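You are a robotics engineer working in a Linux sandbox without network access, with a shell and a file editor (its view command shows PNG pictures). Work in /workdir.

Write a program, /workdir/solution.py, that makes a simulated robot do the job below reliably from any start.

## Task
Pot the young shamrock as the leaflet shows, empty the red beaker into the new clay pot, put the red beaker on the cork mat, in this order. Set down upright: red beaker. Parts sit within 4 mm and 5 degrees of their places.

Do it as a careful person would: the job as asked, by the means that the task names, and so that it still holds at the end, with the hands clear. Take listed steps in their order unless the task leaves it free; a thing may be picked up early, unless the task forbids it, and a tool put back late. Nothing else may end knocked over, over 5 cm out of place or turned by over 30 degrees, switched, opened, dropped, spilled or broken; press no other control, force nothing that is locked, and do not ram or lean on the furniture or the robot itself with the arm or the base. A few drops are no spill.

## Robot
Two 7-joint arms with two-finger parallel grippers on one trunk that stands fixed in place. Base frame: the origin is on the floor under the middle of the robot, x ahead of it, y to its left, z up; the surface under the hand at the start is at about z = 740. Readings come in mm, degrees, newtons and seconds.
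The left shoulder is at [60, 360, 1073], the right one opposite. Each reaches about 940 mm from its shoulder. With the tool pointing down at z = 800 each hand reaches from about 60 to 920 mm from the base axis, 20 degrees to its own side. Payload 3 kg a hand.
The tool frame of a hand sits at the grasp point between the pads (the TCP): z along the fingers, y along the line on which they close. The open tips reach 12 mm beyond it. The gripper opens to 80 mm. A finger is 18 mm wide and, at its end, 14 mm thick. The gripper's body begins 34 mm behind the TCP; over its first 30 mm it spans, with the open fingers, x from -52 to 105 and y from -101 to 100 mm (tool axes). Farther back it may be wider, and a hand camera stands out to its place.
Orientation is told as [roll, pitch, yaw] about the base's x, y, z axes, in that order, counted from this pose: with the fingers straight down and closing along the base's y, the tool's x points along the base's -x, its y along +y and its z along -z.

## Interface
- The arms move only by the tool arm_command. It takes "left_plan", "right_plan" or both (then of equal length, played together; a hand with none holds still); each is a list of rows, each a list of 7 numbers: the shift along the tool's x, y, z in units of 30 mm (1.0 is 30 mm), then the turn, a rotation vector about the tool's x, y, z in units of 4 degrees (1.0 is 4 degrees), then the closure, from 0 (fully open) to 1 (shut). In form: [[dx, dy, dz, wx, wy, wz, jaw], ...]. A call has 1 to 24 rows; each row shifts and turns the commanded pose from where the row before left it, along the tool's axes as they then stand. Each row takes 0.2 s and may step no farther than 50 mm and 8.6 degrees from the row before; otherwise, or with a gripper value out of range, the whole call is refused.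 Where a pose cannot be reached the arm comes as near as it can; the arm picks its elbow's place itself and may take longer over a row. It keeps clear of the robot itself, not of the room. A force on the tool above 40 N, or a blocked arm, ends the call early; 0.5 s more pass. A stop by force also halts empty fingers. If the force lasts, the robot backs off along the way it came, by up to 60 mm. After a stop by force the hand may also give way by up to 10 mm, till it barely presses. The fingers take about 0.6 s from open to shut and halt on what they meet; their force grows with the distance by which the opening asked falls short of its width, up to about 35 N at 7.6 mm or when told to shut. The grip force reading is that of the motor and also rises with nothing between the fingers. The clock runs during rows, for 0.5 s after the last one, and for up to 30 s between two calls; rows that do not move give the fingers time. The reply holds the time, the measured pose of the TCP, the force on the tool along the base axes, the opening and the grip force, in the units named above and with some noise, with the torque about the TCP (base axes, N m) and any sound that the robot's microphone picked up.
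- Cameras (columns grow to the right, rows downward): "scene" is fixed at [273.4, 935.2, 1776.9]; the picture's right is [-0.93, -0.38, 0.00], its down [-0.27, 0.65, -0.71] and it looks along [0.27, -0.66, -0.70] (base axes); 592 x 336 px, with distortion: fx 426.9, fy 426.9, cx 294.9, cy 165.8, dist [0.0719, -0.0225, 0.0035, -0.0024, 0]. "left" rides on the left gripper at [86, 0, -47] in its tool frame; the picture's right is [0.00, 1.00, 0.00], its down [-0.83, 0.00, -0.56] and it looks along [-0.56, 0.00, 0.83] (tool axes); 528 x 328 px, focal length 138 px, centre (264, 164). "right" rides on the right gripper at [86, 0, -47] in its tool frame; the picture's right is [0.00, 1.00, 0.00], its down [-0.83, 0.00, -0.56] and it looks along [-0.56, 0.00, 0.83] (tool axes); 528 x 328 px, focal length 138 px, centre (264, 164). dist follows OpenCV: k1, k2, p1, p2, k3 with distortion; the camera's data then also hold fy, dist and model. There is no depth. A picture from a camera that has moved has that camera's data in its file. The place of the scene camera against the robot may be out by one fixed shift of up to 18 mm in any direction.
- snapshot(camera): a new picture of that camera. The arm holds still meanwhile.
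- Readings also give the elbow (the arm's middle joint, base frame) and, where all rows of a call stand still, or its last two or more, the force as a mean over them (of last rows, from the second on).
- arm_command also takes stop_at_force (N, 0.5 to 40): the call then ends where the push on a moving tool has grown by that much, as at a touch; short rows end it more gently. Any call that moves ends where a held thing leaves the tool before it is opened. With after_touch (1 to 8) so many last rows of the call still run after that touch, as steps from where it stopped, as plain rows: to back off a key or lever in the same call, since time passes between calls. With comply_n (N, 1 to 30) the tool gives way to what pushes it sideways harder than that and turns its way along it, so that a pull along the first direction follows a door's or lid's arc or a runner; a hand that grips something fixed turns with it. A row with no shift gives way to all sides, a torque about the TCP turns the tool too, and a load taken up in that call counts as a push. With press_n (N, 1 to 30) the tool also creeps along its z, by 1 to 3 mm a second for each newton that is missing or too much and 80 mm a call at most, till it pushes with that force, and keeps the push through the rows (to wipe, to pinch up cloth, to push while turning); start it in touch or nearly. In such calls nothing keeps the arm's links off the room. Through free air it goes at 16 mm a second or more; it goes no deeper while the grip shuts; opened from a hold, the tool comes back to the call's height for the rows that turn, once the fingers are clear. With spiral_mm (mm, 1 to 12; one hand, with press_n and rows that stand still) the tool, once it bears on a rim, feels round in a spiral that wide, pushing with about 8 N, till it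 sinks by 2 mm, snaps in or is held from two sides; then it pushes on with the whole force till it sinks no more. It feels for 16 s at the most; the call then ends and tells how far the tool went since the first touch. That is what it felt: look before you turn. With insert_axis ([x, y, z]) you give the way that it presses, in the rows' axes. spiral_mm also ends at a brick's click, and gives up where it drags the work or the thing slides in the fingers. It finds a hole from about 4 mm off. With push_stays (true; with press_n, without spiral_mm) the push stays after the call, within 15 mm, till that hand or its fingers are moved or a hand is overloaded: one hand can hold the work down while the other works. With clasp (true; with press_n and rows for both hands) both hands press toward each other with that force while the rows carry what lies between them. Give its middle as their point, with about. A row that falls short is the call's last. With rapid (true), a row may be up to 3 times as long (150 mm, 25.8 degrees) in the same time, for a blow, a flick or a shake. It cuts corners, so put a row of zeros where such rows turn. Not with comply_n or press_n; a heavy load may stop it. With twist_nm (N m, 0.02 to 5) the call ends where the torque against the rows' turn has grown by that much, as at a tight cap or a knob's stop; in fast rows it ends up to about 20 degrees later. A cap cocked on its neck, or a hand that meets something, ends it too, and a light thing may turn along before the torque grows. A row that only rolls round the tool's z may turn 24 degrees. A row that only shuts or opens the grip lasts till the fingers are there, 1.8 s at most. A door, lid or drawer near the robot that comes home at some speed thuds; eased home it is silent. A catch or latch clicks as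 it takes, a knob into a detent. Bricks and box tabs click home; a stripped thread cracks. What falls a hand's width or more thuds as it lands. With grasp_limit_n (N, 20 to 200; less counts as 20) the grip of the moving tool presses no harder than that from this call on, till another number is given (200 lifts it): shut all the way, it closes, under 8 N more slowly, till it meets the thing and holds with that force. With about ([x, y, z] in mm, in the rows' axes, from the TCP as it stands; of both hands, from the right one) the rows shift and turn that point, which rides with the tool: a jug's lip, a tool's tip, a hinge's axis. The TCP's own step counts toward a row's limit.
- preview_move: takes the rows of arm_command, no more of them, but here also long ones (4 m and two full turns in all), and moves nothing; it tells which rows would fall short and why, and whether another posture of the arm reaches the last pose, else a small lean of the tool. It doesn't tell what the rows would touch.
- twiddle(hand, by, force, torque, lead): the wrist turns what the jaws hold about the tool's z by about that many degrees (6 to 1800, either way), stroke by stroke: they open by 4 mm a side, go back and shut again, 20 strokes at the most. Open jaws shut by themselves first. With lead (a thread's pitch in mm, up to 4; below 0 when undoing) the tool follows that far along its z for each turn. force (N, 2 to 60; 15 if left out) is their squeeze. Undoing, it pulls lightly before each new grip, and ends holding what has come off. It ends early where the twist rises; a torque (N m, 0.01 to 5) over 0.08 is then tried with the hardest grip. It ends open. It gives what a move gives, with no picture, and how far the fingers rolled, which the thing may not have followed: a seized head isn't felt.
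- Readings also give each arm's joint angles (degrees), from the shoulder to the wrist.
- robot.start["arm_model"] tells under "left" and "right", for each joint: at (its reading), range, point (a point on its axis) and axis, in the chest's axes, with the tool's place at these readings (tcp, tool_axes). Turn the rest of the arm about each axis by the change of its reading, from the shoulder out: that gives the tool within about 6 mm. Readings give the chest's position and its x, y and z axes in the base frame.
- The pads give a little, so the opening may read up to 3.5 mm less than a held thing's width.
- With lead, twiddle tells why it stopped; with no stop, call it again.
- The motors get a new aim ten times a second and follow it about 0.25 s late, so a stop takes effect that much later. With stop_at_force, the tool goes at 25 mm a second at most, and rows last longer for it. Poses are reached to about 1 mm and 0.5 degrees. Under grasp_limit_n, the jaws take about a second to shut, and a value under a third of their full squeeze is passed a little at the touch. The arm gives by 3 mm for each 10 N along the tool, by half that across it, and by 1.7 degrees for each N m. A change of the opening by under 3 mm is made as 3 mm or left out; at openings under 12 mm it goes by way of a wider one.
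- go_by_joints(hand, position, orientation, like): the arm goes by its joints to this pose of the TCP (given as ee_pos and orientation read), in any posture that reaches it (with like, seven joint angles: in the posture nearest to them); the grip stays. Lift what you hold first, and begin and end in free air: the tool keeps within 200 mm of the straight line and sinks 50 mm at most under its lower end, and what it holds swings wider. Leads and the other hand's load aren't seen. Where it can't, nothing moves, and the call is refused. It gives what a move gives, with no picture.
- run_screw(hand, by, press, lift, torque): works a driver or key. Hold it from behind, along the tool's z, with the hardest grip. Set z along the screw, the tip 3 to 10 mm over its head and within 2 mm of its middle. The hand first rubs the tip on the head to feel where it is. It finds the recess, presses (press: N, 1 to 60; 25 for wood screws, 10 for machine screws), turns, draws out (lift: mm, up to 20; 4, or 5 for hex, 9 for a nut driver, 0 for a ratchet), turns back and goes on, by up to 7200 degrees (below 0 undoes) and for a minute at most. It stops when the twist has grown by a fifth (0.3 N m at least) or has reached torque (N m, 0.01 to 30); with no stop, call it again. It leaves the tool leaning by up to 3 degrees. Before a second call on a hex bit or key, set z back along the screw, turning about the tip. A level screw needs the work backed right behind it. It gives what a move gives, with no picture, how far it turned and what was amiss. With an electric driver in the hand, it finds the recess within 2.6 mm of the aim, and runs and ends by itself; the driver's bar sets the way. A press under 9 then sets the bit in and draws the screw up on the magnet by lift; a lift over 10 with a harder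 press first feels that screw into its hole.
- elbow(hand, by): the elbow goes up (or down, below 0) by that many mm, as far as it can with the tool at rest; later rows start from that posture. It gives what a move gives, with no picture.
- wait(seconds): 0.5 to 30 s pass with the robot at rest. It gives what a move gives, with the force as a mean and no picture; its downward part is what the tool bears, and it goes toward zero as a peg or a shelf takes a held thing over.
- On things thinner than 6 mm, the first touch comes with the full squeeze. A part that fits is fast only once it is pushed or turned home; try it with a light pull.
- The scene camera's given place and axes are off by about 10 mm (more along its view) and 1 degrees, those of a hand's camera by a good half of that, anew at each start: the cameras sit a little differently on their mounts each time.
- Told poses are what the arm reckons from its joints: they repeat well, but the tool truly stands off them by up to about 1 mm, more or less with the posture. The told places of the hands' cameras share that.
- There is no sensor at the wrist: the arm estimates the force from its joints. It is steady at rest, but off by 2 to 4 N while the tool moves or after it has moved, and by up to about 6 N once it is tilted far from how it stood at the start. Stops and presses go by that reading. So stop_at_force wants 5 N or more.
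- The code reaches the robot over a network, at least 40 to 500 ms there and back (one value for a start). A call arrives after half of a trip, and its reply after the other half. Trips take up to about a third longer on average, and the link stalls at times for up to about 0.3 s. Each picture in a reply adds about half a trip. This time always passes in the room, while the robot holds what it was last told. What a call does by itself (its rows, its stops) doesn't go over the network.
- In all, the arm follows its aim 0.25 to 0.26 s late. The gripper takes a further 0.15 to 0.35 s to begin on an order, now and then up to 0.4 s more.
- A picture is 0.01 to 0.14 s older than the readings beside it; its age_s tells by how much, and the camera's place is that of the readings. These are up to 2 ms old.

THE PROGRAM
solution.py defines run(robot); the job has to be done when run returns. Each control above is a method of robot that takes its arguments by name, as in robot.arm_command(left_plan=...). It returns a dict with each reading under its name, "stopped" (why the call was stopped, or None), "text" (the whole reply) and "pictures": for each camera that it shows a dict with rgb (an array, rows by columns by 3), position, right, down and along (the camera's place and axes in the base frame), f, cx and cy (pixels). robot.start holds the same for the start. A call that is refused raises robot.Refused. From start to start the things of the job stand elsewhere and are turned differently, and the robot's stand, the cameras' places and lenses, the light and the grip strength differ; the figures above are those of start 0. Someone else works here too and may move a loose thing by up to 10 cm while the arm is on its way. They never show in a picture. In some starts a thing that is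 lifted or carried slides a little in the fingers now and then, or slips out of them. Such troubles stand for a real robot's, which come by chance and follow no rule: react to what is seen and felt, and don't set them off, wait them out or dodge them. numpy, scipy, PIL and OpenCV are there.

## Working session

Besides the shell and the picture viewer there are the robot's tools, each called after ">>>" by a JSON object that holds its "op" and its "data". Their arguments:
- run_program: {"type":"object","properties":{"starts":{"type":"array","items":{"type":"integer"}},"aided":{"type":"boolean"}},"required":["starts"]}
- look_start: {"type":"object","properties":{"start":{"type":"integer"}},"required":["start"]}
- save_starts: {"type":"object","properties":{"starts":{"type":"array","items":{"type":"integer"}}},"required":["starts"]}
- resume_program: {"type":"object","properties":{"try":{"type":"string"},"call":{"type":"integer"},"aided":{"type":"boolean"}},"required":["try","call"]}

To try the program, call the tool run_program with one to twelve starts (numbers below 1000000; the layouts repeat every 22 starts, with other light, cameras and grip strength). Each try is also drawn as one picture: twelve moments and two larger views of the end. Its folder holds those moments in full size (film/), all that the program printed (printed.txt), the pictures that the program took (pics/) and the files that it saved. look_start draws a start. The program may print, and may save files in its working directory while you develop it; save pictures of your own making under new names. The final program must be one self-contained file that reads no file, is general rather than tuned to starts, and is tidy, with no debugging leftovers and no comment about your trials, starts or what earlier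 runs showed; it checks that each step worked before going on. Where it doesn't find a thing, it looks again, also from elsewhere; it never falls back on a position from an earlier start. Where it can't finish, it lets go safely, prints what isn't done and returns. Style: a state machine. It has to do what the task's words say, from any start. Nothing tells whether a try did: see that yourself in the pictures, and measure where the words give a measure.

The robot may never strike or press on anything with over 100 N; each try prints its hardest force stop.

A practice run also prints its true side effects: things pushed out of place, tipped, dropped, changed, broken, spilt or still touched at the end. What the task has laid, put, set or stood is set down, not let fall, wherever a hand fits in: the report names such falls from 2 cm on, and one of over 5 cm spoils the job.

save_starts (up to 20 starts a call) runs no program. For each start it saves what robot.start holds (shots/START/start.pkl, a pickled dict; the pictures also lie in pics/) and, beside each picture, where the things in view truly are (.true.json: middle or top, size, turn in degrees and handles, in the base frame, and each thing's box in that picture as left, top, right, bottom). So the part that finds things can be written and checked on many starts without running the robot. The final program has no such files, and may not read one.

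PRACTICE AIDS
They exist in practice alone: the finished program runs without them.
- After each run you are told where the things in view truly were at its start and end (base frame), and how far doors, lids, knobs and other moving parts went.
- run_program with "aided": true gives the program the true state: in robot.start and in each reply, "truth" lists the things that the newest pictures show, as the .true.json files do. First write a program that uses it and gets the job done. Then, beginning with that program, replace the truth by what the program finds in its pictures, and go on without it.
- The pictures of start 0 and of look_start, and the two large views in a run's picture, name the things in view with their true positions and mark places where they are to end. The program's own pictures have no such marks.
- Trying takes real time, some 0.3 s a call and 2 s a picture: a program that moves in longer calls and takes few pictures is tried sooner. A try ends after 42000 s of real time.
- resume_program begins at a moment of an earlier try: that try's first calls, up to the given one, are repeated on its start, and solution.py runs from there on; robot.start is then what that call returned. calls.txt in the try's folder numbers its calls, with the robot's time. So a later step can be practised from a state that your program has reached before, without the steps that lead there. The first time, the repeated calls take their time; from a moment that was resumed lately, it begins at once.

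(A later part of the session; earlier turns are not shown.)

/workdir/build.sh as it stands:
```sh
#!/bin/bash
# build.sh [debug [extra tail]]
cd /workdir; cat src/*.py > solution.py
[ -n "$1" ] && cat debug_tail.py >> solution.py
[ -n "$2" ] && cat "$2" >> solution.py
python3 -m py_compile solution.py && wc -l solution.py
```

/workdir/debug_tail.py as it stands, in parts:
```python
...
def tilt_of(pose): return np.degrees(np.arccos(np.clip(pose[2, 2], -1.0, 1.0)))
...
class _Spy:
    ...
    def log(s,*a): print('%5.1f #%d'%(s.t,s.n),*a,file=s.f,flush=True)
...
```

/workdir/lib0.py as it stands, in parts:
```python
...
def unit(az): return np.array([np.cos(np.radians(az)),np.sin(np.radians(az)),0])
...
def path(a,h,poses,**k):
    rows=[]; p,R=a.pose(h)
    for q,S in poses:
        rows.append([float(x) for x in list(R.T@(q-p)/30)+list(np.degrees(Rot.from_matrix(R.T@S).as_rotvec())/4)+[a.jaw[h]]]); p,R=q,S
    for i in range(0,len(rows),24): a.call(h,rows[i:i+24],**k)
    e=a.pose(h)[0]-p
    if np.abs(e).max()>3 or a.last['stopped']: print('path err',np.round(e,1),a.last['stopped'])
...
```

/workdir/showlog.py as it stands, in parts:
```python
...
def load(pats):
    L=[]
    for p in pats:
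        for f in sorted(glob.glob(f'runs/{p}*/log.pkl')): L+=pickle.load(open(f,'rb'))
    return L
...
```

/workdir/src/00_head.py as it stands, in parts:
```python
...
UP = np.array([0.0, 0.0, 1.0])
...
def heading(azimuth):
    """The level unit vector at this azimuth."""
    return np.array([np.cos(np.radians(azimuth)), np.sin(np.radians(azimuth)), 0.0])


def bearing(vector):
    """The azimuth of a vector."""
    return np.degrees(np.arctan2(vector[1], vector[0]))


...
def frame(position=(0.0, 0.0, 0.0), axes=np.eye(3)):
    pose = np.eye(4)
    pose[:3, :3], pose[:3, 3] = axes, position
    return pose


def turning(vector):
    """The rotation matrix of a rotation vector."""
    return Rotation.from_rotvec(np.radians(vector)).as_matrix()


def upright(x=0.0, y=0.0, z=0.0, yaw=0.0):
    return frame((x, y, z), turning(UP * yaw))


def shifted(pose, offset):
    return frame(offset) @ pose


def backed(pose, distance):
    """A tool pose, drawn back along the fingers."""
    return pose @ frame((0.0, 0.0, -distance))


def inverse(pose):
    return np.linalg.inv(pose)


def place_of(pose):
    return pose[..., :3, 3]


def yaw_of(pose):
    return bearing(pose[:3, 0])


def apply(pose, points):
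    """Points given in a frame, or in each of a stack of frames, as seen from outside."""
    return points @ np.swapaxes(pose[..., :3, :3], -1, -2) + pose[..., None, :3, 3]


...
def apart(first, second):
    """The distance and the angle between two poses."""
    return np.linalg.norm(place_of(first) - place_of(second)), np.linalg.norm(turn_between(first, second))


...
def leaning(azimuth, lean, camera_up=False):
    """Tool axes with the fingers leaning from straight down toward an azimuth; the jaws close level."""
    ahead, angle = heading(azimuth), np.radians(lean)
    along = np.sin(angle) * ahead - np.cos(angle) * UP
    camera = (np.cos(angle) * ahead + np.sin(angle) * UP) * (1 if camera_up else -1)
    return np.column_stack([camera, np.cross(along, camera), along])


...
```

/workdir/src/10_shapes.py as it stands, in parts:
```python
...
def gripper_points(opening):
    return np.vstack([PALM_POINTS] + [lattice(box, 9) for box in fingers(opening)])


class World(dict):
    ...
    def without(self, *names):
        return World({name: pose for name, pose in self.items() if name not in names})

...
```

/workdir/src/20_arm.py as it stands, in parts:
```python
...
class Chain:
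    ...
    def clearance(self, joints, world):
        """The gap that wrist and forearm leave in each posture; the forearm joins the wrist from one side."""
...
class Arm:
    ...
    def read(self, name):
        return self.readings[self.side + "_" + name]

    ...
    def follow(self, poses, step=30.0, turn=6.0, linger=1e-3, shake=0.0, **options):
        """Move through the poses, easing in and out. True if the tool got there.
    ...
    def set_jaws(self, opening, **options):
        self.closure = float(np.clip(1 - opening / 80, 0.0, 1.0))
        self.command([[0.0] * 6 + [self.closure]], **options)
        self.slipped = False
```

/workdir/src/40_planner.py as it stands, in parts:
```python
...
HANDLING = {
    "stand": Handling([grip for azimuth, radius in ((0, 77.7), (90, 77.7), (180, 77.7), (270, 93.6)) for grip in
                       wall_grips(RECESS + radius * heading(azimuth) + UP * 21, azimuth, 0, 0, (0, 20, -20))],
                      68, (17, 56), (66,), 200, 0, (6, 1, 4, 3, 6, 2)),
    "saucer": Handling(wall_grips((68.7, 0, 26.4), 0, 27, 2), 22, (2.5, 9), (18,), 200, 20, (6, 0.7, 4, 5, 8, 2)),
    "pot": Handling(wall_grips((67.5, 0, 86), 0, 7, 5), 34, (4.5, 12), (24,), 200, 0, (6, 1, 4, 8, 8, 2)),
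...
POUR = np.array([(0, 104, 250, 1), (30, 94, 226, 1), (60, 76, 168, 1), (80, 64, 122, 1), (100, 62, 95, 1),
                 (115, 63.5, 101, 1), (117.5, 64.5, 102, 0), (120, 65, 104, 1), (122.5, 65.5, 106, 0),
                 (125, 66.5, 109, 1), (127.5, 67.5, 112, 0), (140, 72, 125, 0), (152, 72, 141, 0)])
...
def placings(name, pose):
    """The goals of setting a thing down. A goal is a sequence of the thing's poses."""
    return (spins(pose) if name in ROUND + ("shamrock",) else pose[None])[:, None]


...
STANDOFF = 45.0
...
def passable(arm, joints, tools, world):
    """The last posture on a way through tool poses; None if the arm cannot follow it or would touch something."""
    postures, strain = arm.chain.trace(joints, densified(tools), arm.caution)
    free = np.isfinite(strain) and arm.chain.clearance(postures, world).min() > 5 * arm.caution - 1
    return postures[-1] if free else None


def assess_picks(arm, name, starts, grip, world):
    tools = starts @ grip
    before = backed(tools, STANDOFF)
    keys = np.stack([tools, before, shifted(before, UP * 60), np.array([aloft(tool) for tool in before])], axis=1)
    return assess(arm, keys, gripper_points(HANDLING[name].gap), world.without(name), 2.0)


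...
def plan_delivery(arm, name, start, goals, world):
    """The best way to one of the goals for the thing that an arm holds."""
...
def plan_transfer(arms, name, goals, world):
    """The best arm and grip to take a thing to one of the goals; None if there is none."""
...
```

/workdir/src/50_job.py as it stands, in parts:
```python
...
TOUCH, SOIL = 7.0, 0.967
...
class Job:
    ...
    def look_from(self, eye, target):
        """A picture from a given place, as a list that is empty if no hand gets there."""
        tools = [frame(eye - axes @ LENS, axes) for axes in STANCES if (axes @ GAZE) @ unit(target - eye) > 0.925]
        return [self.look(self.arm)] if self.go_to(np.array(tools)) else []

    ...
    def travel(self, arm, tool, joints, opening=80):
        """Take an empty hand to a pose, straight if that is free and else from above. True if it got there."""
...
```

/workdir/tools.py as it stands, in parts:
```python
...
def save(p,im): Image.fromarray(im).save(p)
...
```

```bash
cd /workdir; cat /tmp/so.py; python3 /tmp/so.py 2>&1 | tail -40 | cut -c1-220; cat /tmp/x_slip.py
```

```text
143: half-leg looks in pour, AIMS beaker 3.0; 139 unaided 1028-1039 = 10/12 (1028 beaker 4.5 off mat middle, 1033 plant 4.4 after beaker slid 21mm in 2nd pour)
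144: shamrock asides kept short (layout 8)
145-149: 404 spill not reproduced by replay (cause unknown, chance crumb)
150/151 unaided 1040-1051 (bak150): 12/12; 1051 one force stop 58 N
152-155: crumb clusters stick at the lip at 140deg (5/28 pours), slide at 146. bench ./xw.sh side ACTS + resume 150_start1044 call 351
import re,glob
tot=0; seen=set()
for d in sorted(glob.glob('/workdir/runs/*/log.txt')):
    r=d.split('/')[-2]; L=open(d).read().split('\n')
    if not any('survey' in l for l in L[:40]) or int(r[:3])<40: continue
    n=sum('grasp open' in l for l in L); tot+=1; seen.add(r[9:])
    for i,l in enumerate(L):
        if 'left the tool' in l:
            ch=[x for x in L[:i] if '==' in x][-1]; j=max(k for k in range(i) if '==' in L[k]); g=[x for x in L[j:i] if 'grasp open' in x]
            t=float(l.split()[0]); st=next((x.split()[2] for x in L[i+1:i+4] if '-> recover' in x),'?')
            end=[x for x in L if 'END' in x]; k=sum('grasp open' in x for x in L[:i])
            print(r[:3],r[9:],re.search(r'== [a-z ]+: ([a-z ]+) (left|right)',ch).group(1),'grasp#%d'%k,'A' if 'ASIDE' in ch else '',st,'%.0fs'%(t-float(g[0].split()[0])) if g else 'lift',re.search(r'row \d+',l).group(0),'| END',re.search(r'todo (\[.*?\] \[.*?\])',end[0]).group(1)[:40] if end else '')
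print(tot,len(seen))
120 334 drainage disc grasp#3  carry 5s row 18 | END [] []
125 345 pot grasp#3  carry 3s row 9 | END ['pot', 'drainage disc', 'coir disc', 's
125 350 coir disc grasp#5  set_down 9s row 5 | END [] ['coir disc: 13 mm off its place']
126 355 drainage disc grasp#4  carry 4s row 13 | END [] []
128 362 saucer grasp#2  carry 3s row 8 | END ['shamrock', 'label', 'soil', 'soil', 'b
128 367 saucer grasp#2  carry 2s row 6 | END ['pot', 'drainage disc', 'coir disc', 's
129 345 drainage disc grasp#10 A carry 2s row 7 | END ['coir disc', 'shamrock', 'label', 'soil
129 345 drainage disc grasp#12  grasp lift row 5 | END ['coir disc', 'shamrock', 'label', 'soil
129 362 saucer grasp#1  carry 3s row 9 | END ['pot', 'drainage disc', 'coir disc', 's
129 362 drainage disc grasp#14  carry 2s row 5 | END ['pot', 'drainage disc', 'coir disc', 's
129 367 shamrock grasp#14 A carry 8s row 14 | END ['drainage disc', 'coir disc', 'shamrock
132 1004 drainage disc grasp#3  carry 8s row 10 | END [] []
132 1013 drainage disc grasp#4  set_down 10s row 6 | END [] ['drainage disc: 8 mm off its place']
132 1014 saucer grasp#1  carry 2s row 6 | END [] []
133 1013 drainage disc grasp#4  carry 3s row 5 | END [] []
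133 1013 drainage disc grasp#5  carry 4s row 15 | END [] []
133 1013 drainage disc grasp#6 A carry 5s row 7 | END [] []
133 334 coir disc grasp#4  carry 3s row 7 | END [] []
133 350 shamrock grasp#7  carry 3s row 9 | END [] []
134 1013 coir disc grasp#4  grasp lift row 5 | END [] []
134 327 drainage disc grasp#3  carry 2s row 5 | END [] []
134 327 shamrock grasp#7  carry 1s row 1 | END [] []
134 338 shamrock grasp#4 A carry 5s row 17 | END ['coir disc', 'shamrock', 'label', 'soil
134 338 coir disc grasp#4  grasp lift row 5 | END ['coir disc', 'shamrock', 'label', 'soil
134 350 drainage disc grasp#4  carry 5s row 15 | END [] []
134 374 drainage disc grasp#5  carry 2s row 6 | END [] []
134 382 shamrock grasp#5  grasp lift row 5 | END [] []
134 404 shamrock grasp#4 A carry 3s row 11 | END ['coir disc', 'shamrock', 'label', 'soil
143 1013 drainage disc grasp#4  carry 2s row 6 | END [] []
143 1024 saucer grasp#2  carry 4s row 12 | END [] []
143 334 coir disc grasp#4  carry 3s row 6 | END ['coir disc', 'shamrock', 'label', 'soil
143 334 coir disc grasp#5  carry 4s row 13 | END ['coir disc', 'shamrock', 'label', 'soil
143 338 shamrock grasp#4 A carry 3s row 8 | END ['coir disc', 'shamrock', 'label', 'soil
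143 350 stand grasp#1 A carry 3s row 6 | END ['label', 'soil', 'soil', 'beaker'] []
143 350 drainage disc grasp#5  carry 3s row 8 | END ['label', 'soil', 'soil', 'beaker'] []
143 350 shamrock grasp#9  carry 2s row 2 | END ['label', 'soil', 'soil', 'beaker'] []
143 350 label grasp#12  carry 10s row 19 | END ['label', 'soil', 'soil', 'beaker'] []
143 382 shamrock grasp#4 A carry 5s row 17 | END [] []
144 382 saucer grasp#1  carry 2s row 5 | END [] []
175 97
import random as _rd
WHO=("saucer","pot","drainage disc","coir disc"); LAST="shamrock"; TIMES=4
def HOOK(job,S):
    rng=_rd.Random(int(abs(S.start.get('left_ee_pos',[1])[0]*1000))); left=Counter({k:TIMES for k in WHO}); st={'at':None}
    for arm in job.arms:
        def mk(arm):
            cmd=arm.command
            def command(rows,**o):
                k=job.name
                if job.held is None or arm.closure!=1 or not left[k] or job.asides is not None or not job.delivery or job.delivery.goal.shape[0]>1 or len(rows)<6 or not st.get('on'): return cmd(rows,**o)
                if st['at'] is None:
                    P=place_of(np.concatenate([[arm.pose@job.held],job.delivery.path,job.delivery.goal])); L=np.linalg.norm(np.diff(P,axis=0),axis=1).sum(); st['at']=rng.uniform(.3,.95)*L; st['L']=L; st['f']=st['at']/L
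                for i,r in enumerate(rows):
                    st['at']-=30*np.linalg.norm(r[:3])
                    if st['at']<0:
                        w=1-(arm.opening+14)/80; rows=[list(x) for x in rows[:i+2]]
                        for x in rows[max(0,i-2):]: x[6]=w
                        cmd(rows); cmd([[0.]*6+[w]]*3); arm.slipped=True; arm.readings['stopped']='slip'; left[k]-=1; job.tries.clear(); job.alarms.clear(); st['at']=None
                        S.wait(seconds=2.); t=S.T[k]; S.log('SLIP',k,'f%.2f'%st['f'],'from z%.0f'%(arm.pose@job.held)[2,3],'went %.0f'%np.linalg.norm((t['centre']-place_of(arm.pose@job.held))[:2]),t['centre'],S.miss(k)); return
                return cmd(rows,**o)
            arm.command=command
        mk(arm)
    ca=job.carry
    def carry():
        job.delivery=None; st['on']=True; return ca()
    carry.__name__='carry'; job.carry=carry
    ch=job.choose
    def choose():
        st['on']=False; st['at']=None
        if job.todo[0]==LAST: job.todo=[]; return None
        try: return ch()
        except Stuck as e: return skip(e)
    choose.__name__='choose'; job.choose=choose
    def skip(e):
        S.log('FAIL',job.todo[0],e,S.T[job.todo[0]]['centre'],S.miss(job.todo[0]))
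        if job.todo[0] not in DISCS: raise e
        k=job.todo.pop(0); job.world[k]=job.world['stand']@SEATS[k]; job.doubted.clear(); return job.choose
    lo=job.locate
    def locate():
        try: return lo()
        except Stuck as e: return skip(e)
    locate.__name__='locate'; job.locate=locate
AFTER=False
```

```bash
cd /workdir
for d in runs/156_*; do echo $d; grep -n "== \|SEEN coir" $d/log.txt | cut -c1-150 | head -14; done; python3 - <<'E'
import pickle,glob
d=pickle.load(open(sorted(glob.glob('/workdir/runs/156_start1044/v*.pkl'))[12],'rb'))
print(d['truth']['shamrock'])
for r in sorted(glob.glob('/workdir/runs/156_*')):
    d=pickle.load(open(r+'/v012.pkl','rb')); print(r[-4:],{k[:4]:v['centre'][:2] for k,v in d['truth'].items()})
E
grep -n "WRIST\|^HAND\|^REACH" src/20_arm.py | head; ls shots | head -3; python3 -c "
import json,glob
for t in json.load(open(glob.glob('/workdir/shots/0/pics/*right.true.json')[0])):
    if 'tuft' in t['name'] or 'sham' in t['name']: print(t)
"
```

```text
runs/156_start1028
3: 60.9 #26 choose == saucer: saucer right grip1 cost6  (4s cpu)
16: 97.5 #44 choose == pot: pot left grip1 cost4  (0s cpu)
30:146.4 #67 choose == drainage disc: drainage disc right grip10 cost12  (5s cpu)
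37:202.3 #91 choose == drainage disc: drainage disc right grip10 cost12  (5s cpu)
44:258.2 #115 choose == drainage disc: drainage disc right grip10 cost12  (5s cpu)
58:323.5 #142 choose == coir disc: coir disc left grip1 cost7 ASIDE [580. 140. 740.] (12s cpu)
71:382.5 #169 choose == coir disc: coir disc right grip1 cost6  (6s cpu)
84:439.4 #193 SEEN coir disc 0.8 seen (0.6,0.5) TRUEMISS (0.3,0.1) z771 tilt0 yaw -96
85:439.4 #193 choose == shamrock: shamrock left grip1 cost5  (0s cpu)
100:492.1 #219 choose == label: label right grip4 cost8  (0s cpu)
114:537.8 #244 choose == soil: beaker right grip0 cost11  (6s cpu)
runs/156_start1044
3: 57.6 #26 choose == saucer: saucer right grip1 cost6  (5s cpu)
18:102.3 #49 choose == saucer: PRESS (0s cpu)
23:132.3 #61 choose == saucer: PRESS (0s cpu)
28:162.2 #73 choose == pot: pot left grip0 cost4  (0s cpu)
43:199.6 #93 choose == drainage disc: drainage disc left grip1 cost5 ASIDE [560. 160. 740.] (23s cpu)
54:252.9 #112 choose == drainage disc: drainage disc right grip5 cost7  (7s cpu)
71:314.7 #141 choose == coir disc: coir disc left grip1 cost7 ASIDE [560. 160. 740.] (14s cpu)
84:368.3 #166 choose == coir disc: coir disc right grip5 cost7  (6s cpu)
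97:425.7 #193 SEEN coir disc 1.5 seen (-1.1,-1.0) TRUEMISS (-1.1,-0.8) z771 tilt0 yaw -161
98:425.7 #193 choose == shamrock: shamrock right grip0 cost3  (0s cpu)
113:471.4 #217 choose == label: beaker left grip0 cost3 ASIDE [560. 120. 740.] (1s cpu)
128:528.8 #254 choose == label: label left grip0 cost8  (0s cpu)
142:568.8 #277 choose == soil: beaker right grip0 cost6  (7s cpu)
runs/156_start1049
3: 54.5 #26 choose == saucer: stand right grip21 cost4 ASIDE [785. -98. 740.] (8s cpu)
14: 86.9 #44 choose == saucer: saucer right grip1 cost6  (4s cpu)
20:118.1 #60 choose == saucer: saucer right grip1 cost6  (5s cpu)
33:151.9 #78 choose == pot: pot left grip1 cost3  (0s cpu)
47:193.8 #101 choose == drainage disc: drainage disc left grip1 cost6 ASIDE [580. 140. 740.] (22s cpu)
57:244.5 #120 choose == drainage disc: drainage disc right grip1 cost6  (5s cpu)
71:294.3 #144 choose == coir disc: coir disc left grip1 cost5 ASIDE [560. 160. 740.] (18s cpu)
82:343.1 #165 choose == coir disc: coir disc right grip1 cost6  (6s cpu)
95:393.7 #189 SEEN coir disc 0.7 seen (-0.0,0.7) TRUEMISS (0.5,0.1) z771 tilt0 yaw -110
96:393.7 #189 choose == shamrock: shamrock right grip0 cost4  (0s cpu)
111:438.6 #213 choose == label: label left grip0 cost6  (0s cpu)
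125:481.4 #238 choose == soil: beaker right grip0 cost6  (5s cpu)
179:687.0 #342 choose == beaker: beaker right grip0 cost2  (0s cpu)
runs/156_start1050
3: 57.7 #26 choose == saucer: saucer right grip1 cost6  (4s cpu)
18:101.9 #49 choose == saucer: PRESS (0s cpu)
23:132.1 #61 choose == pot: pot left grip0 cost4  (0s cpu)
37:168.7 #81 choose == drainage disc: drainage disc right grip10 cost12  (5s cpu)
45:214.8 #101 choose == drainage disc: drainage disc left grip1 cost5 ASIDE [580. 140. 740.] (24s cpu)
56:270.8 #122 choose == drainage disc: drainage disc right grip1 cost6  (5s cpu)
70:324.2 #146 choose == coir disc: coir disc left grip1 cost7 ASIDE [580. 140. 740.] (14s cpu)
83:381.8 #173 choose == coir disc: coir disc right grip1 cost6  (6s cpu)
99:437.6 #199 SEEN coir disc 0.9 seen (0.1,0.1) TRUEMISS (-0.7,0.0) z771 tilt0 yaw -96
100:437.6 #199 choose == shamrock: shamrock left grip1 cost5  (0s cpu)
121:492.1 #229 choose == label: label right grip4 cost8  (0s cpu)
136:534.4 #254 choose == soil: beaker right grip0 cost13  (6s cpu)
166:668.6 #314 choose == soil: beaker left grip0 cost12  (3s cpu)
204:824.7 #395 choose == beaker: beaker right grip0 cost4  (0s cpu)
runs/156_start1051
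3: 56.5 #26 choose == saucer: saucer right grip1 cost7  (7s cpu)
16:107.3 #50 choose == pot: pot left grip0 cost2  (0s cpu)
30:138.4 #70 choose == drainage disc: drainage disc left grip5 cost9  (4s cpu)
44:185.0 #93 choose == coir disc: coir disc left grip5 cost8  (3s cpu)
57:232.3 #118 SEEN coir disc 0.1 seen (-0.6,-0.7) TRUEMISS (-1.3,-1.0) z771 tilt0 yaw -91
58:232.3 #118 choose == shamrock: shamrock right grip2 cost5  (0s cpu)
72:274.2 #139 choose == label: beaker left grip0 cost3 ASIDE [600. 220. 740.] (1s cpu)
88:327.6 #176 choose == label: label left grip0 cost5  (0s cpu)
102:361.4 #199 choose == soil: beaker right grip0 cost6  (7s cpu)
runs/156_start382
3: 57.7 #26 choose == saucer: saucer left grip1 cost6  (9s cpu)
18:102.6 #48 choose == pot: pot left grip1 cost3  (0s cpu)
33:131.9 #66 choose == drainage disc: drainage disc left grip0 cost6  (4s cpu)
47:181.3 #91 choose == coir disc: shamrock right grip6 cost16 ASIDE [ 840. -220.  740.] (2s cpu)
59:223.0 #114 choose == coir disc: coir disc right grip11 cost13  (1s cpu)
75:279.1 #142 SEEN coir disc 1.4 seen (1.3,-0.3) TRUEMISS (1.4,0.1) z771 tilt0 yaw -92
76:279.1 #142 choose == shamrock: shamrock right grip0 cost3  (0s cpu)
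91:322.0 #166 choose == shamrock: shamrock right grip0 cost2  (1s cpu)
106:356.0 #190 choose == shamrock: shamrock right grip0 cost2  (1s cpu)
121:390.4 #214 choose == label: label left grip0 cost8  (0s cpu)
135:433.8 #239 choose == soil: beaker right grip0 cost5  (9s cpu)
{'name': 'young shamrock', 'centre': [781.0, -320.0, 763.0], 'size': [55.0, 55.0, 46.0], 'yaw': 138.0, 'tilt': 0, 'foot_top_z': [740.0, 786.0]}
1028 {'stan': [788.0, -122.0], 'labe': [641.0, -301.0], 'sauc': [627.0, 153.0], 'pot': [835.0, 89.0], 'drai': [599.0, 312.0], 'coir': [852.0, 261.0], 'sham': [611.0, -178.0], 'beak': [862.0, -295.0], 'bloc': [641.0, -301.0], 'mat': [736.0, -461.0], 'leaf': [1075.0, -203.0]}
1044 {'stan': [811.0, -81.0], 'labe': [648.0, -86.0], 'sauc': [614.0, 257.0], 'pot': [815.0, 276.0], 'drai': [599.0, 392.0], 'coir': [842.0, 442.0], 'sham': [781.0, -320.0], 'beak': [557.0, -79.0], 'mat': [616.0, -222.0], 'bloc': [648.0, -86.0], 'leaf': [1056.0, 126.0]}
1049 {'stan': [812.0, -82.0], 'labe': [609.0, -144.0], 'sauc': [604.0, 166.0], 'pot': [829.0, 148.0], 'drai': [755.0, 321.0], 'coir': [630.0, 384.0], 'sham': [803.0, -316.0], 'beak': [762.0, -401.0], 'bloc': [609.0, -144.0], 'mat': [651.0, -374.0], 'leaf': [1084.0, -111.0]}
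1050 {'stan': [788.0, -122.0], 'labe': [641.0, -301.0], 'sauc': [627.0, 153.0], 'pot': [835.0, 89.0], 'drai': [599.0, 313.0], 'coir': [852.0, 261.0], 'sham': [611.0, -178.0], 'beak': [862.0, -295.0], 'bloc': [641.0, -301.0], 'leaf': [1075.0, -203.0], 'mat': [736.0, -460.0]}
1051 {'stan': [769.0, -23.0], 'labe': [627.0, -185.0], 'sauc': [648.0, 228.0], 'pot': [867.0, 312.0], 'drai': [642.0, 467.0], 'coir': [774.0, 154.0], 'sham': [823.0, -156.0], 'beak': [572.0, -20.0], 'bloc': [627.0, -185.0], 'mat': [729.0, -318.0], 'leaf': [1016.0, -93.0]}
t382 {'stan': [644.0, -73.0], 'labe': [609.0, -264.0], 'sauc': [855.0, 299.0], 'pot': [633.0, 181.0], 'drai': [805.0, 76.0], 'coir': [857.0, -25.0], 'sham': [901.0, -130.0], 'beak': [705.0, -257.0], 'bloc': [609.0, -264.0], 'leaf': [1070.0, -76.0], 'mat': [732.0, -480.0]}
4:HAND, REACH, WRIST = 207.0, 810.0, 62.0
0
1
10Traceback (most recent call last):
  File "<string>", line 4, in <module>
    if 'tuft' in t['name'] or 'sham' in t['name']: print(t)
                 ~^^^^^^^^
TypeError: string indices must be integers, not 'str'
```

```bash
cd /workdir && python3 - <<'E'
from PIL import Image
a=Image.open('runs/157_start1053/pics/201_right.png').rotate(180).crop((190,140,340,310)).resize((750,850),Image.LANCZOS)
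b=Image.open('runs/157_start1053/pics/186_right.png').rotate(180).crop((180,50,330,220)).resize((750,850),Image.LANCZOS)
W=Image.new('RGB',(1500,850)); W.paste(a,(0,0)); W.paste(b,(750,0)); W.save('tmp/a.png')
E
sed -n 52,58p runs/156_start1051/log.txt | cut -c1-160; python3 -c "
import json,glob
d=json.load(open(glob.glob('/workdir/shots/0/pics/*right.true.json')[0]))
for t in (d if isinstance(d,list) else [x for v in d.values() if isinstance(v,list) for x in v]):
    if isinstance(t,dict) and ('tuft' in t['name'] or 'sham' in t['name']): print(t)
"
```

```text
211.6 #108 confirm v34 pot True s0.97/185 e(-0.7,0.1,-0.8) 
221.7 #113 REL coir g5 o53.4 t9 0.0 1.2 0.0 > 0.9 0.7 -18.0
221.7 #113 set_down -> check goal z789 TRUEMISS (-1.3,-1.0) z771 tilt0 
232.3 #118 confirm v35 stand True s0.96/116 e(-0.5,0.5,0.1 y0) 
232.3 #118 examine v35 coir disc True s1.00/90 e(-0.1,-0.1,0.0) 
232.3 #118 SEEN coir disc 0.1 seen (-0.6,-0.7) TRUEMISS (-1.3,-1.0) z771 tilt0 yaw -91
232.3 #118 choose == shamrock: shamrock right grip2 cost5  (0s cpu)
{'name': 'young shamrock', 'centre': [736.0, -259.0, 763.0], 'size': [55.0, 55.0, 46.0], 'yaw': -36.0, 'tilt': 0, 'foot_top_z': [740.0, 786.0], 'box': [257, 163, 272, 181]}
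{'name': 'fourth young leaf tuft', 'centre': [711.0, -267.0, 836.0], 'moves': 'turns', 'axis': [0.29, -0.96, 0.0], 'pivot': [728.0, -262.0, 788.0], 'now': 0.0, 'shut_open': [-45.0, 60.0], 'box': [255, 167, 270, 189]}
{'name': 'third young leaf tuft', 'centre': [720.0, -239.0, 838.0], 'moves': 'turns', 'axis': [-0.82, -0.57, 0.0], 'pivot': [732.0, -253.0, 788.0], 'now': 0.0, 'shut_open': [-45.0, 60.0], 'box': [263, 174, 278, 191]}
{'name': 'fifth young leaf tuft', 'centre': [735.0, -287.0, 834.0], 'moves': 'turns', 'axis': [1.0, -0.02, 0.0], 'pivot': [736.0, -267.0, 788.0], 'now': 0.0, 'shut_open': [-45.0, 60.0], 'box': [250, 173, 265, 194]}
{'name': 'second young leaf tuft', 'centre': [752.0, -237.0, 834.0], 'moves': 'turns', 'axis': [-0.8, 0.6, 0.0], 'pivot': [741.0, -253.0, 788.0], 'now': 0.0, 'shut_open': [-45.0, 60.0], 'box': [264, 182, 278, 194]}
{'name': 'first young leaf tuft', 'centre': [764.0, -270.0, 830.0], 'moves': 'turns', 'axis': [0.33, 0.95, 0.0], 'pivot': [744.0, -262.0, 788.0], 'now': 0.0, 'shut_open': [-45.0, 60.0]}
```

View /workdir/tmp/a.png

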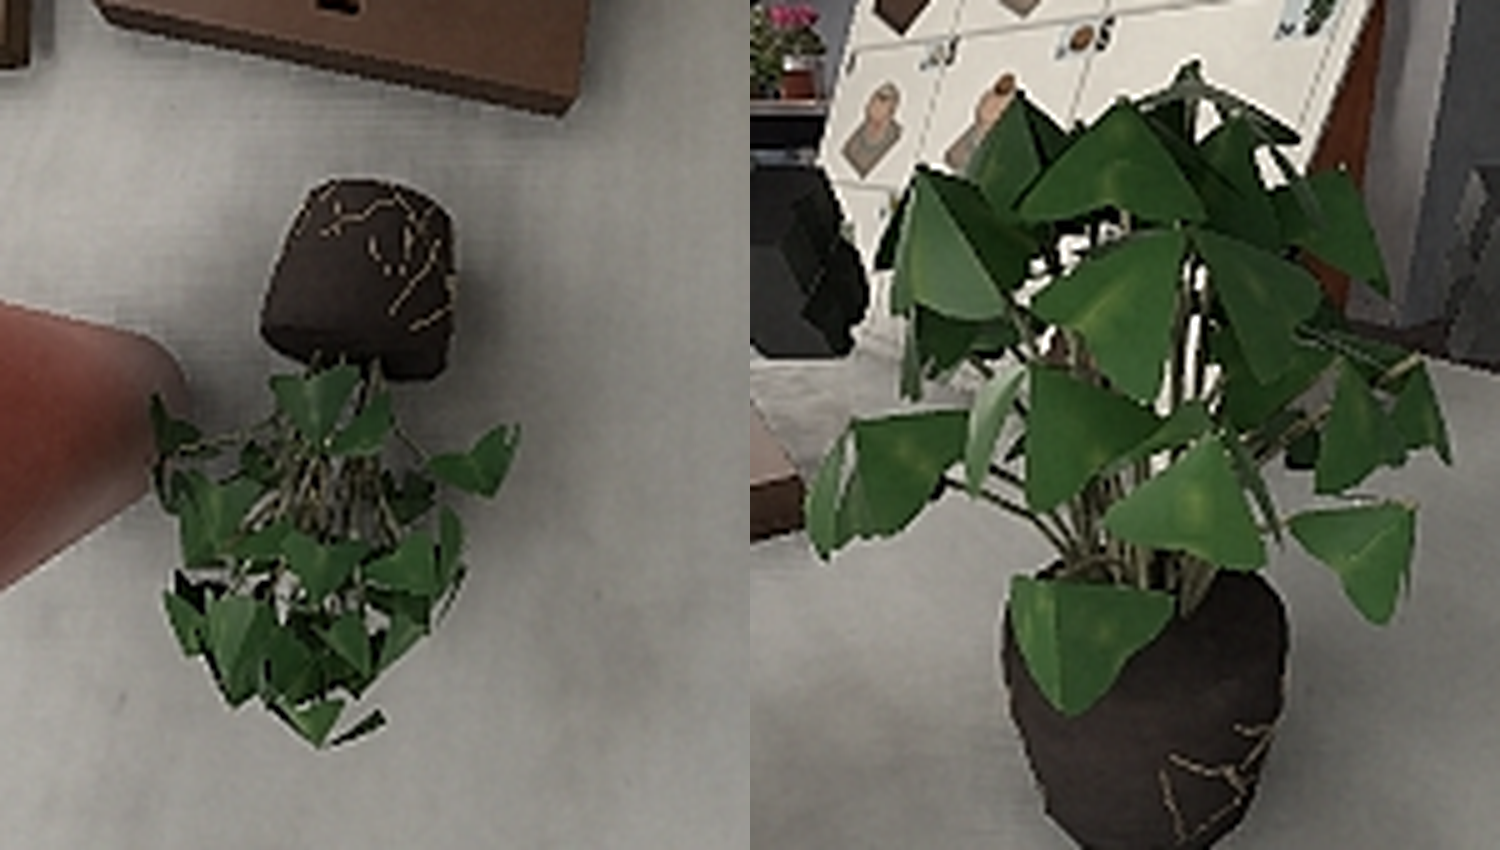

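```bash
cd /workdir && python3 mkresume.py 156_start1051 35 shamrock > /tmp/st51.py && cat > /tmp/x_n.py <<'E'
import random as _rd
TUFT=dict(fir=17,sec=91,thi=165,fou=235,fif=306)
def HOOK(job,S):
    rng=_rd.Random(SEED); K='shamrock'; H=HANDLING[K]; last={}
    take=S.take
    def tk(rep,what,kw):
        if rep.get('truth'): last['L']=rep['truth']
        for t in rep.get('truth') or []:
            if t['name']=='young shamrock': S.T[K]=t
    S.take=tk
    def pose():
        U=[t for t in last['L'] if 'tuft' in t['name']]
        if len(U)<2: return None
        R=Rotation.align_vectors([t['axis'] for t in U],[heading(TUFT[t['name'][:3]]+90) for t in U])[0].as_matrix()
        return frame(np.array(S.T[K]['centre'])-R@UP*23,R)
    def tufts(): return ' '.join('%s%.0f'%(t['name'][:3],t['now']) for t in last['L'] if 'tuft' in t['name'])
    def see():
        c=np.array(S.T[K]['centre'],float)
        for d in ((0,0,260),(-80,0,260),(-120,60,300)):
            if job.look_from(c+d,c): break
        S.wait(seconds=.5); P=pose()
        if P is None: P=upright(*c[:2],740,S.T[K]['yaw']) if S.T[K]['tilt']<3 else None
        job.world[K]=P; return P
    def go(arm,tool,joints,opening,step=10):
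        before=backed(tool,STANDOFF+15)
        return job.travel(arm,before,joints,opening) and arm.follow([tool],step=step,stop_at_force=TOUCH)
    def topple(P):
        P=upright(*place_of(P)[:2],740,yaw_of(P)); job.world[K]=P
        spot=upright(rng.uniform(620,700),rng.uniform(170,200) if P[1,3]<0 else rng.uniform(260,360),740)
        t=plan_transfer(job.arms,K,placings(K,spot),job.world); arm=t.arm
        go(arm,P@t.grip,t.joints,80); arm.set_jaws(0,grasp_limit_n=20); held=inverse(arm.pose)@P
        arm.follow([shifted(arm.pose,UP*24)],step=12)
        d=plan_delivery(arm,K,arm.pose@held,placings(K,spot),job.world); arm.follow(d.path@inverse(held))
        Q=arm.pose@held; Q[2,3]=790
        for _ in range(30):
            T=frame(place_of(Q),turning(48*heading(rng.uniform(0,360)))@Q[:3,:3])@inverse(held)
            if passable(arm,arm.joints,[arm.pose,T],job.world.without(K)) is not None and job.world.without(K).clearance(T[None],gripper_points(80))[0]>10: break
        arm.follow([T],turn=8); arm.set_jaws(80); arm.follow([backed(arm.pose,50)]); S.wait(seconds=1.5)
    def right(P,v):
        z=P[:3,2]; x=unit(np.cross(z,UP))*-1; L=frame(place_of(P),np.column_stack([x,np.cross(z,x),z]))
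        if L[2,1]>0: L=L@upright(yaw=180)
        roll=bearing(-L[:3,1]@P[:3,:3]); e=v.get('err',0)
        Lb=L@frame((rng.gauss(0,e),0,rng.gauss(0,e)),turning((0,rng.gauss(0,2*e),0)))
        grip=backed(frame(UP*v['h'],leaning(90,v['lean'],True)),v['back']); job.world[K]=L
        for arm in job.arms:
            c,j=assess_picks(arm,K,Lb[None],grip,job.world)
            if np.isfinite(c[0]): break
        else: S.log('NOPICK',v,np.round(place_of(P)),'az %.0f'%bearing(z)); return None
        ok=go(arm,Lb@grip,j[0],v.get('gap',80),5); P1=pose(); short=apart(arm.pose,Lb@grip)[0]
        arm.set_jaws(0,grasp_limit_n=20); S.wait(seconds=.5); o=arm.opening; held=inverse(arm.pose)@Lb; tf=tufts(); T0=arm.pose; off=inverse(P)@L
        def rel():
            D=inverse(arm.pose@held)@pose()@off; return '(%.0f %.0f %.0f|%.0f %.0f)'%(*apply(D,UP[None]*46)[0]-UP*46,*np.degrees(np.arcsin(D[:2,2])))
        m='roll %.0f tilt %.0f ok%d short%.0f push%.0f o%.1f %s %s'%(roll%360,tilt_of(P),ok,short,apart(P,P1)[0],o,tf,rel())
        arm.follow([shifted(arm.pose,UP*30)],step=8); m+=' up o%.1f %s'%(arm.opening,rel())
        goals=np.concatenate([placings(K,upright(x,y,740)) for x in (620,700) for y in (250,350)])
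        tools=goals[:,0]@inverse(held)
        d=not arm.slipped and plan_delivery(arm,K,arm.pose@held,goals,job.world)
        if d:
            arm.follow(d.path@inverse(held),step=25,turn=5); m+=' turned o%.1f %s'%(arm.opening,rel())
            arm.follow([d.goal[0]@inverse(held)],step=4,stop_at_force=TOUCH); m+=' down z%.0f t%d'%(S.T[K]['foot_top_z'][0],S.T[K]['tilt'])
        else: m+=' NODELIVERY'; arm.follow([T0],step=8)
        for op in v.get('rel',(44,80)): arm.set_jaws(op)
        arm.follow([backed(arm.pose,STANDOFF+15)],step=10); S.wait(seconds=.5)
        S.log('TRIAL',v['n'],m,'END t%d'%S.T[K]['tilt'],np.round(place_of(pose()-d.goal[0]))[:2] if d else ''); return True
    def bench():
        n=0
        while n<N:
            P=see()
            if P is None: S.log('LOST',S.T[K]); break
            if tilt_of(P)<10: topple(P); continue
            k=list(VARS)[n%len(VARS)]; n+=1
            if not right(P,dict(VARS[k],n=k)): break
        job.todo=[]
    job.survey=bench
AFTER=False
E
cat > /tmp/xn.sh <<'E'
#!/bin/bash
cd /workdir; (cat /tmp/st51.py; echo "$1"; cat /tmp/x_n.py) > /tmp/tail.py; ./build.sh debug /tmp/tail.py
E
chmod +x /tmp/xn.sh; /tmp/xn.sh 'SEED=1;N=6;VARS=dict(a=dict(h=60,lean=75,back=4),b=dict(h=72,lean=75,back=8),c=dict(h=90,lean=65,back=10))'
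```

```text
2038 solution.py
```

>>> {"op": "resume_program", "data": {"try": "156_start1051", "call": 118, "aided": true}}

```text
start 1051: the program ran to its end; ended at 350 s after 53 calls; force stops 0; side effects: rp shamrock on the floor; picture: runs/158_start1051/film.png
truly, at the start (base frame, mm): wooden pot stand middle [769.0, -23.0, 750.0], turned -91.0 degrees; yellow name label middle [627.0, -185.0, 769.0], turned -111.0 degrees; glazed saucer middle [648.0, 228.0, 753.0], turned -1.0 degrees; new clay pot middle [867.0, 312.0, 783.0], turned 82.0 degrees; drainage disc middle [642.0, 467.0, 746.0], turned -122.0 degrees; coir disc middle [774.0, 154.0, 747.0], turned -65.0 degrees; young shamrock middle [823.0, -156.0, 763.0], turned -2.0 degrees; red beaker middle [572.0, -20.0, 810.0], turned -14.0 degrees; cork mat top [729.0, -318.0, 745.0], turned 124.0 degrees; third young leaf tuft middle [799.0, -148.0, 838.0], turned to 0.0 degrees (shut -45.0, open 60.0); fourth young leaf tuft middle [807.0, -177.0, 836.0], turned to 0.0 degrees (shut -45.0, open 60.0); second young leaf tuft middle [824.0, -128.0, 834.0], turned to 0.0 degrees (shut -45.0, open 60.0); fifth young leaf tuft middle [838.0, -179.0, 834.0], turned to 0.0 degrees (shut -45.0, open 60.0); first young leaf tuft middle [852.0, -149.0, 830.0], turned to 0.0 degrees (shut -45.0, open 60.0); little label block middle [627.0, -185.0, 750.0], turned -111.0 degrees; cork mat middle [729.0, -318.0, 743.0], turned 124.0 degrees
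truly, at the end (base frame, mm): wooden pot stand middle [769.0, -23.0, 750.0], turned -91.0 degrees; yellow name label middle [627.0, -185.0, 769.0], turned -111.0 degrees; glazed saucer middle [784.0, -22.0, 759.0], turned -33.0 degrees; new clay pot middle [784.0, -22.0, 795.0], turned 68.0 degrees; coir disc middle [784.0, -22.0, 777.0], turned -67.0 degrees; young shamrock middle [115.0, 766.0, 31.0], turned -9.0 degrees; red beaker middle [572.0, -20.0, 810.0], turned -14.0 degrees; cork mat top [729.0, -318.0, 745.0], turned 124.0 degrees
truly, parts that move: third young leaf tuft turns from -45 (shut) to 60 (open) degrees: 0 at the start, -29.8 to 0.1 on the way, -0.2 at the end; fourth young leaf tuft turns from -45 (shut) to 60 (open) degrees: 0 at the start, -35.8 to 0.9 on the way, -3.8 at the end; second young leaf tuft turns from -45 (shut) to 60 (open) degrees: 0 at the start, -36.1 to 1.1 on the way, 1.1 at the end; fifth young leaf tuft turns from -45 (shut) to 60 (open) degrees: 0 at the start, -29 to 6.7 on the way, 1.8 at the end; first young leaf tuft turns from -45 (shut) to 60 (open) degrees: 0 at the start, -37.4 to 0.4 on the way, 0.4 at the end
```

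```bash
cd /workdir && cut -c1-300 runs/158_start1051/log.txt | head -30
```

```text
232.4 #48 TRIAL a roll 311 tilt 76 ok1 short2 push13 o39.0 fir-37 fou-36 sec-28 fif-5 thi0 (-22 -0 -15|28 5) up o38.9 (-22 -0 -15|28 5) turned o38.7 (-22 0 -15|28 5) down z733 t28 END t34 [88. 14.]
232.4 #51 NOPICK {'h': 72, 'lean': 75, 'back': 8, 'n': 'b'} [772. 290. 880.] az -176
232.4 #53 END todo [] [] sauc (-1.3,-1.0) z746 tilt0 pot (-1.3,-1.0) z752 tilt0 drai (-2.2,-2.0) z759 tilt0 coir (-1.3,-1.0) z771 tilt0 sham (-777.5,-679.7) z-11 tilt43 labe (164.5,-51.7) z747 tilt0 beak (334.8,-36.5) z740 tilt0
```

View /workdir/runs/158_start1051/film.png

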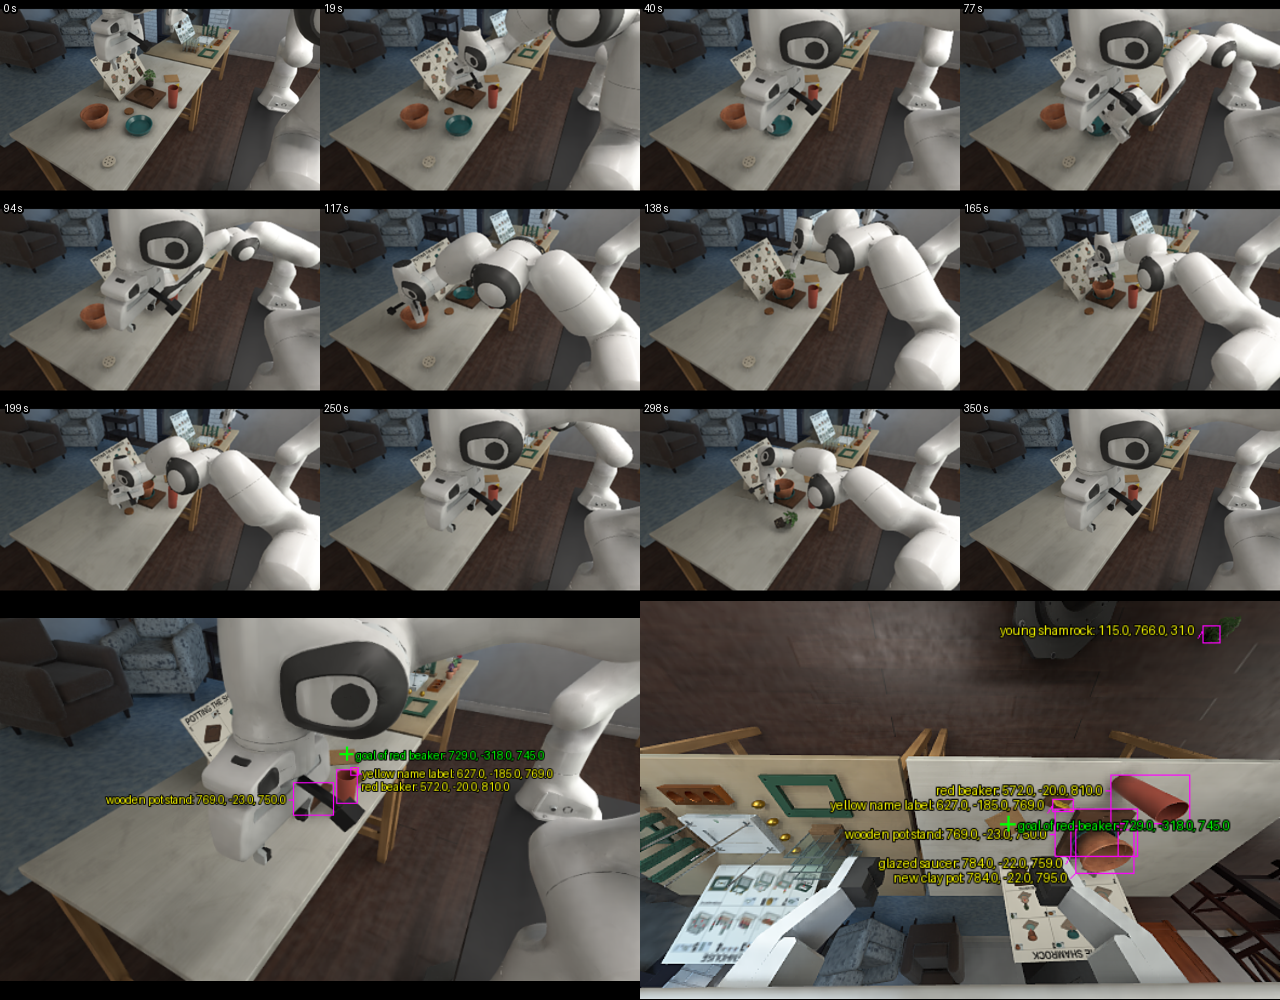

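```bash
cd /workdir && python3 - <<'E'
s=open('/tmp/x_n.py').read()
s=s.replace("""        grip=backed(frame(UP*v['h'],leaning(90,v['lean'],True)),v['back']); job.world[K]=L
        for arm in job.arms:
            c,j=assess_picks(arm,K,Lb[None],grip,job.world)
            if np.isfinite(c[0]): break
        else: S.log('NOPICK',v,np.round(place_of(P)),'az %.0f'%bearing(z)); return None
""","""        job.world[K]=L
        for arm,up in product(job.arms,v.get('ups',(False,True))):
            grip=frame((v.get('aside',0),-v['r'],v['h']),leaning(90+v.get('skew',0),v['lean'],up))
            c,j=assess_picks(arm,K,Lb[None],grip,job.world)
            if np.isfinite(c[0]): break
        else: S.log('NOPICK',v,np.round(place_of(P)),'az %.0f'%bearing(z)); return None
""")
s=s.replace("m='roll %.0f","m=arm.side[0]+'%d '%up+'roll %.0f")
s=s.replace("""        S.log('TRIAL',v['n'],m,'END t%d'%S.T[K]['tilt'],np.round(place_of(pose()-d.goal[0]))[:2] if d else ''); return True""",
"""        S.log('TRIAL',v['n'],m,'END t%d'%S.T[K]['tilt'],np.round(place_of(pose()-d.goal[0]))[:2] if d else '')
        for _ in range(3):
            if S.T[K]['centre'][2]<775: break
            S.log('HANGS'); arm.set_jaws(40); arm.set_jaws(80); arm.follow([shifted(arm.pose,UP*20)],linger=8,shake=15.); S.wait(seconds=1.)
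        return True""")
s=s.replace("""            k=list(VARS)[n%len(VARS)]; n+=1
            if not right(P,dict(VARS[k],n=k)): break
""","""            n+=1
            for _ in range(12):
                v=VARS(rng); v['n']=' '.join('%s%s'%(a[0],b) for a,b in v.items())
                if right(P,v): break
            else: break
""")
s=s.replace("        if rep.get('truth'): last['L']=rep['truth']","        S.t=_time.time()-T0_\n        if rep.get('truth'): last['L']=rep['truth']").replace("import random as _rd","import random as _rd\nT0_=_time.time()")
open('/tmp/x_n.py','w').write(s)
E
/tmp/xn.sh 'SEED=2;N=14;VARS=lambda g:dict(lean=g.choice([30,45,60]),r=g.choice([8,13,18]),h=g.choice([99,105]),skew=g.choice([0,-10]))'
```

```text
2048 solution.py
```

>>> {"op": "resume_program", "data": {"try": "156_start1051", "call": 118, "aided": true}}

```text
start 1051: the program ran to its end; ended at 1163 s after 432 calls; force stops 0; side effects: none; picture: runs/159_start1051/film.png
truly, at the start (base frame, mm): wooden pot stand middle [769.0, -23.0, 750.0], turned -91.0 degrees; yellow name label middle [627.0, -185.0, 769.0], turned -111.0 degrees; glazed saucer middle [648.0, 228.0, 753.0], turned -1.0 degrees; new clay pot middle [867.0, 312.0, 783.0], turned 82.0 degrees; drainage disc middle [642.0, 467.0, 746.0], turned -122.0 degrees; coir disc middle [774.0, 154.0, 747.0], turned -65.0 degrees; young shamrock middle [823.0, -156.0, 763.0], turned -2.0 degrees; red beaker middle [572.0, -20.0, 810.0], turned -14.0 degrees; cork mat top [729.0, -318.0, 745.0], turned 124.0 degrees; third young leaf tuft middle [799.0, -148.0, 838.0], turned to 0.0 degrees (shut -45.0, open 60.0); fourth young leaf tuft middle [807.0, -177.0, 836.0], turned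 to 0.0 degrees (shut -45.0, open 60.0); second young leaf tuft middle [824.0, -128.0, 834.0], turned to 0.0 degrees (shut -45.0, open 60.0); fifth young leaf tuft middle [838.0, -179.0, 834.0], turned to 0.0 degrees (shut -45.0, open 60.0); first young leaf tuft middle [852.0, -149.0, 830.0], turned to 0.0 degrees (shut -45.0, open 60.0); little label block middle [627.0, -185.0, 750.0], turned -111.0 degrees; cork mat middle [729.0, -318.0, 743.0], turned 124.0 degrees
truly, at the end (base frame, mm): wooden pot stand middle [769.0, -23.0, 750.0], turned -91.0 degrees; yellow name label middle [627.0, -185.0, 769.0], turned -111.0 degrees; glazed saucer middle [784.0, -22.0, 759.0], turned -33.0 degrees; new clay pot middle [784.0, -22.0, 795.0], turned 68.0 degrees; coir disc middle [784.0, -22.0, 777.0], turned -67.0 degrees; young shamrock middle [636.0, 290.0, 768.0], turned 16.0 degrees; red beaker middle [572.0, -20.0, 810.0], turned -14.0 degrees; cork mat top [729.0, -318.0, 745.0], turned 124.0 degrees; first young leaf tuft middle [584.0, 256.0, 806.0], turned to -3.9 degrees (shut -45.0, open 60.0); second young leaf tuft middle [565.0, 268.0, 783.0], turned to -1.8 degrees (shut -45.0, open 60.0); fifth young leaf tuft middle [596.0, 231.0, 793.0], turned to -2.9 degrees (shut -45.0, open 60.0); third young leaf tuft middle [571.0, 245.0, 768.0], turned to -11.6 degrees (shut -45.0, open 60.0)
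truly, parts that move: third young leaf tuft turns from -45 (shut) to 60 (open) degrees: 0 at the start, -24.8 to 1.3 on the way, -11.6 at the end; fourth young leaf tuft turns from -45 (shut) to 60 (open) degrees: 0 at the start, -32.5 to 1.2 on the way, -12.6 at the end; second young leaf tuft turns from -45 (shut) to 60 (open) degrees: 0 at the start, -25.3 to 1 on the way, -1.8 at the end; fifth young leaf tuft turns from -45 (shut) to 60 (open) degrees: 0 at the start, -36.8 to 12 on the way, -2.9 at the end; first young leaf tuft turns from -45 (shut) to 60 (open) degrees: 0 at the start, -37 to 20.1 on the way, -3.9 at the end
```

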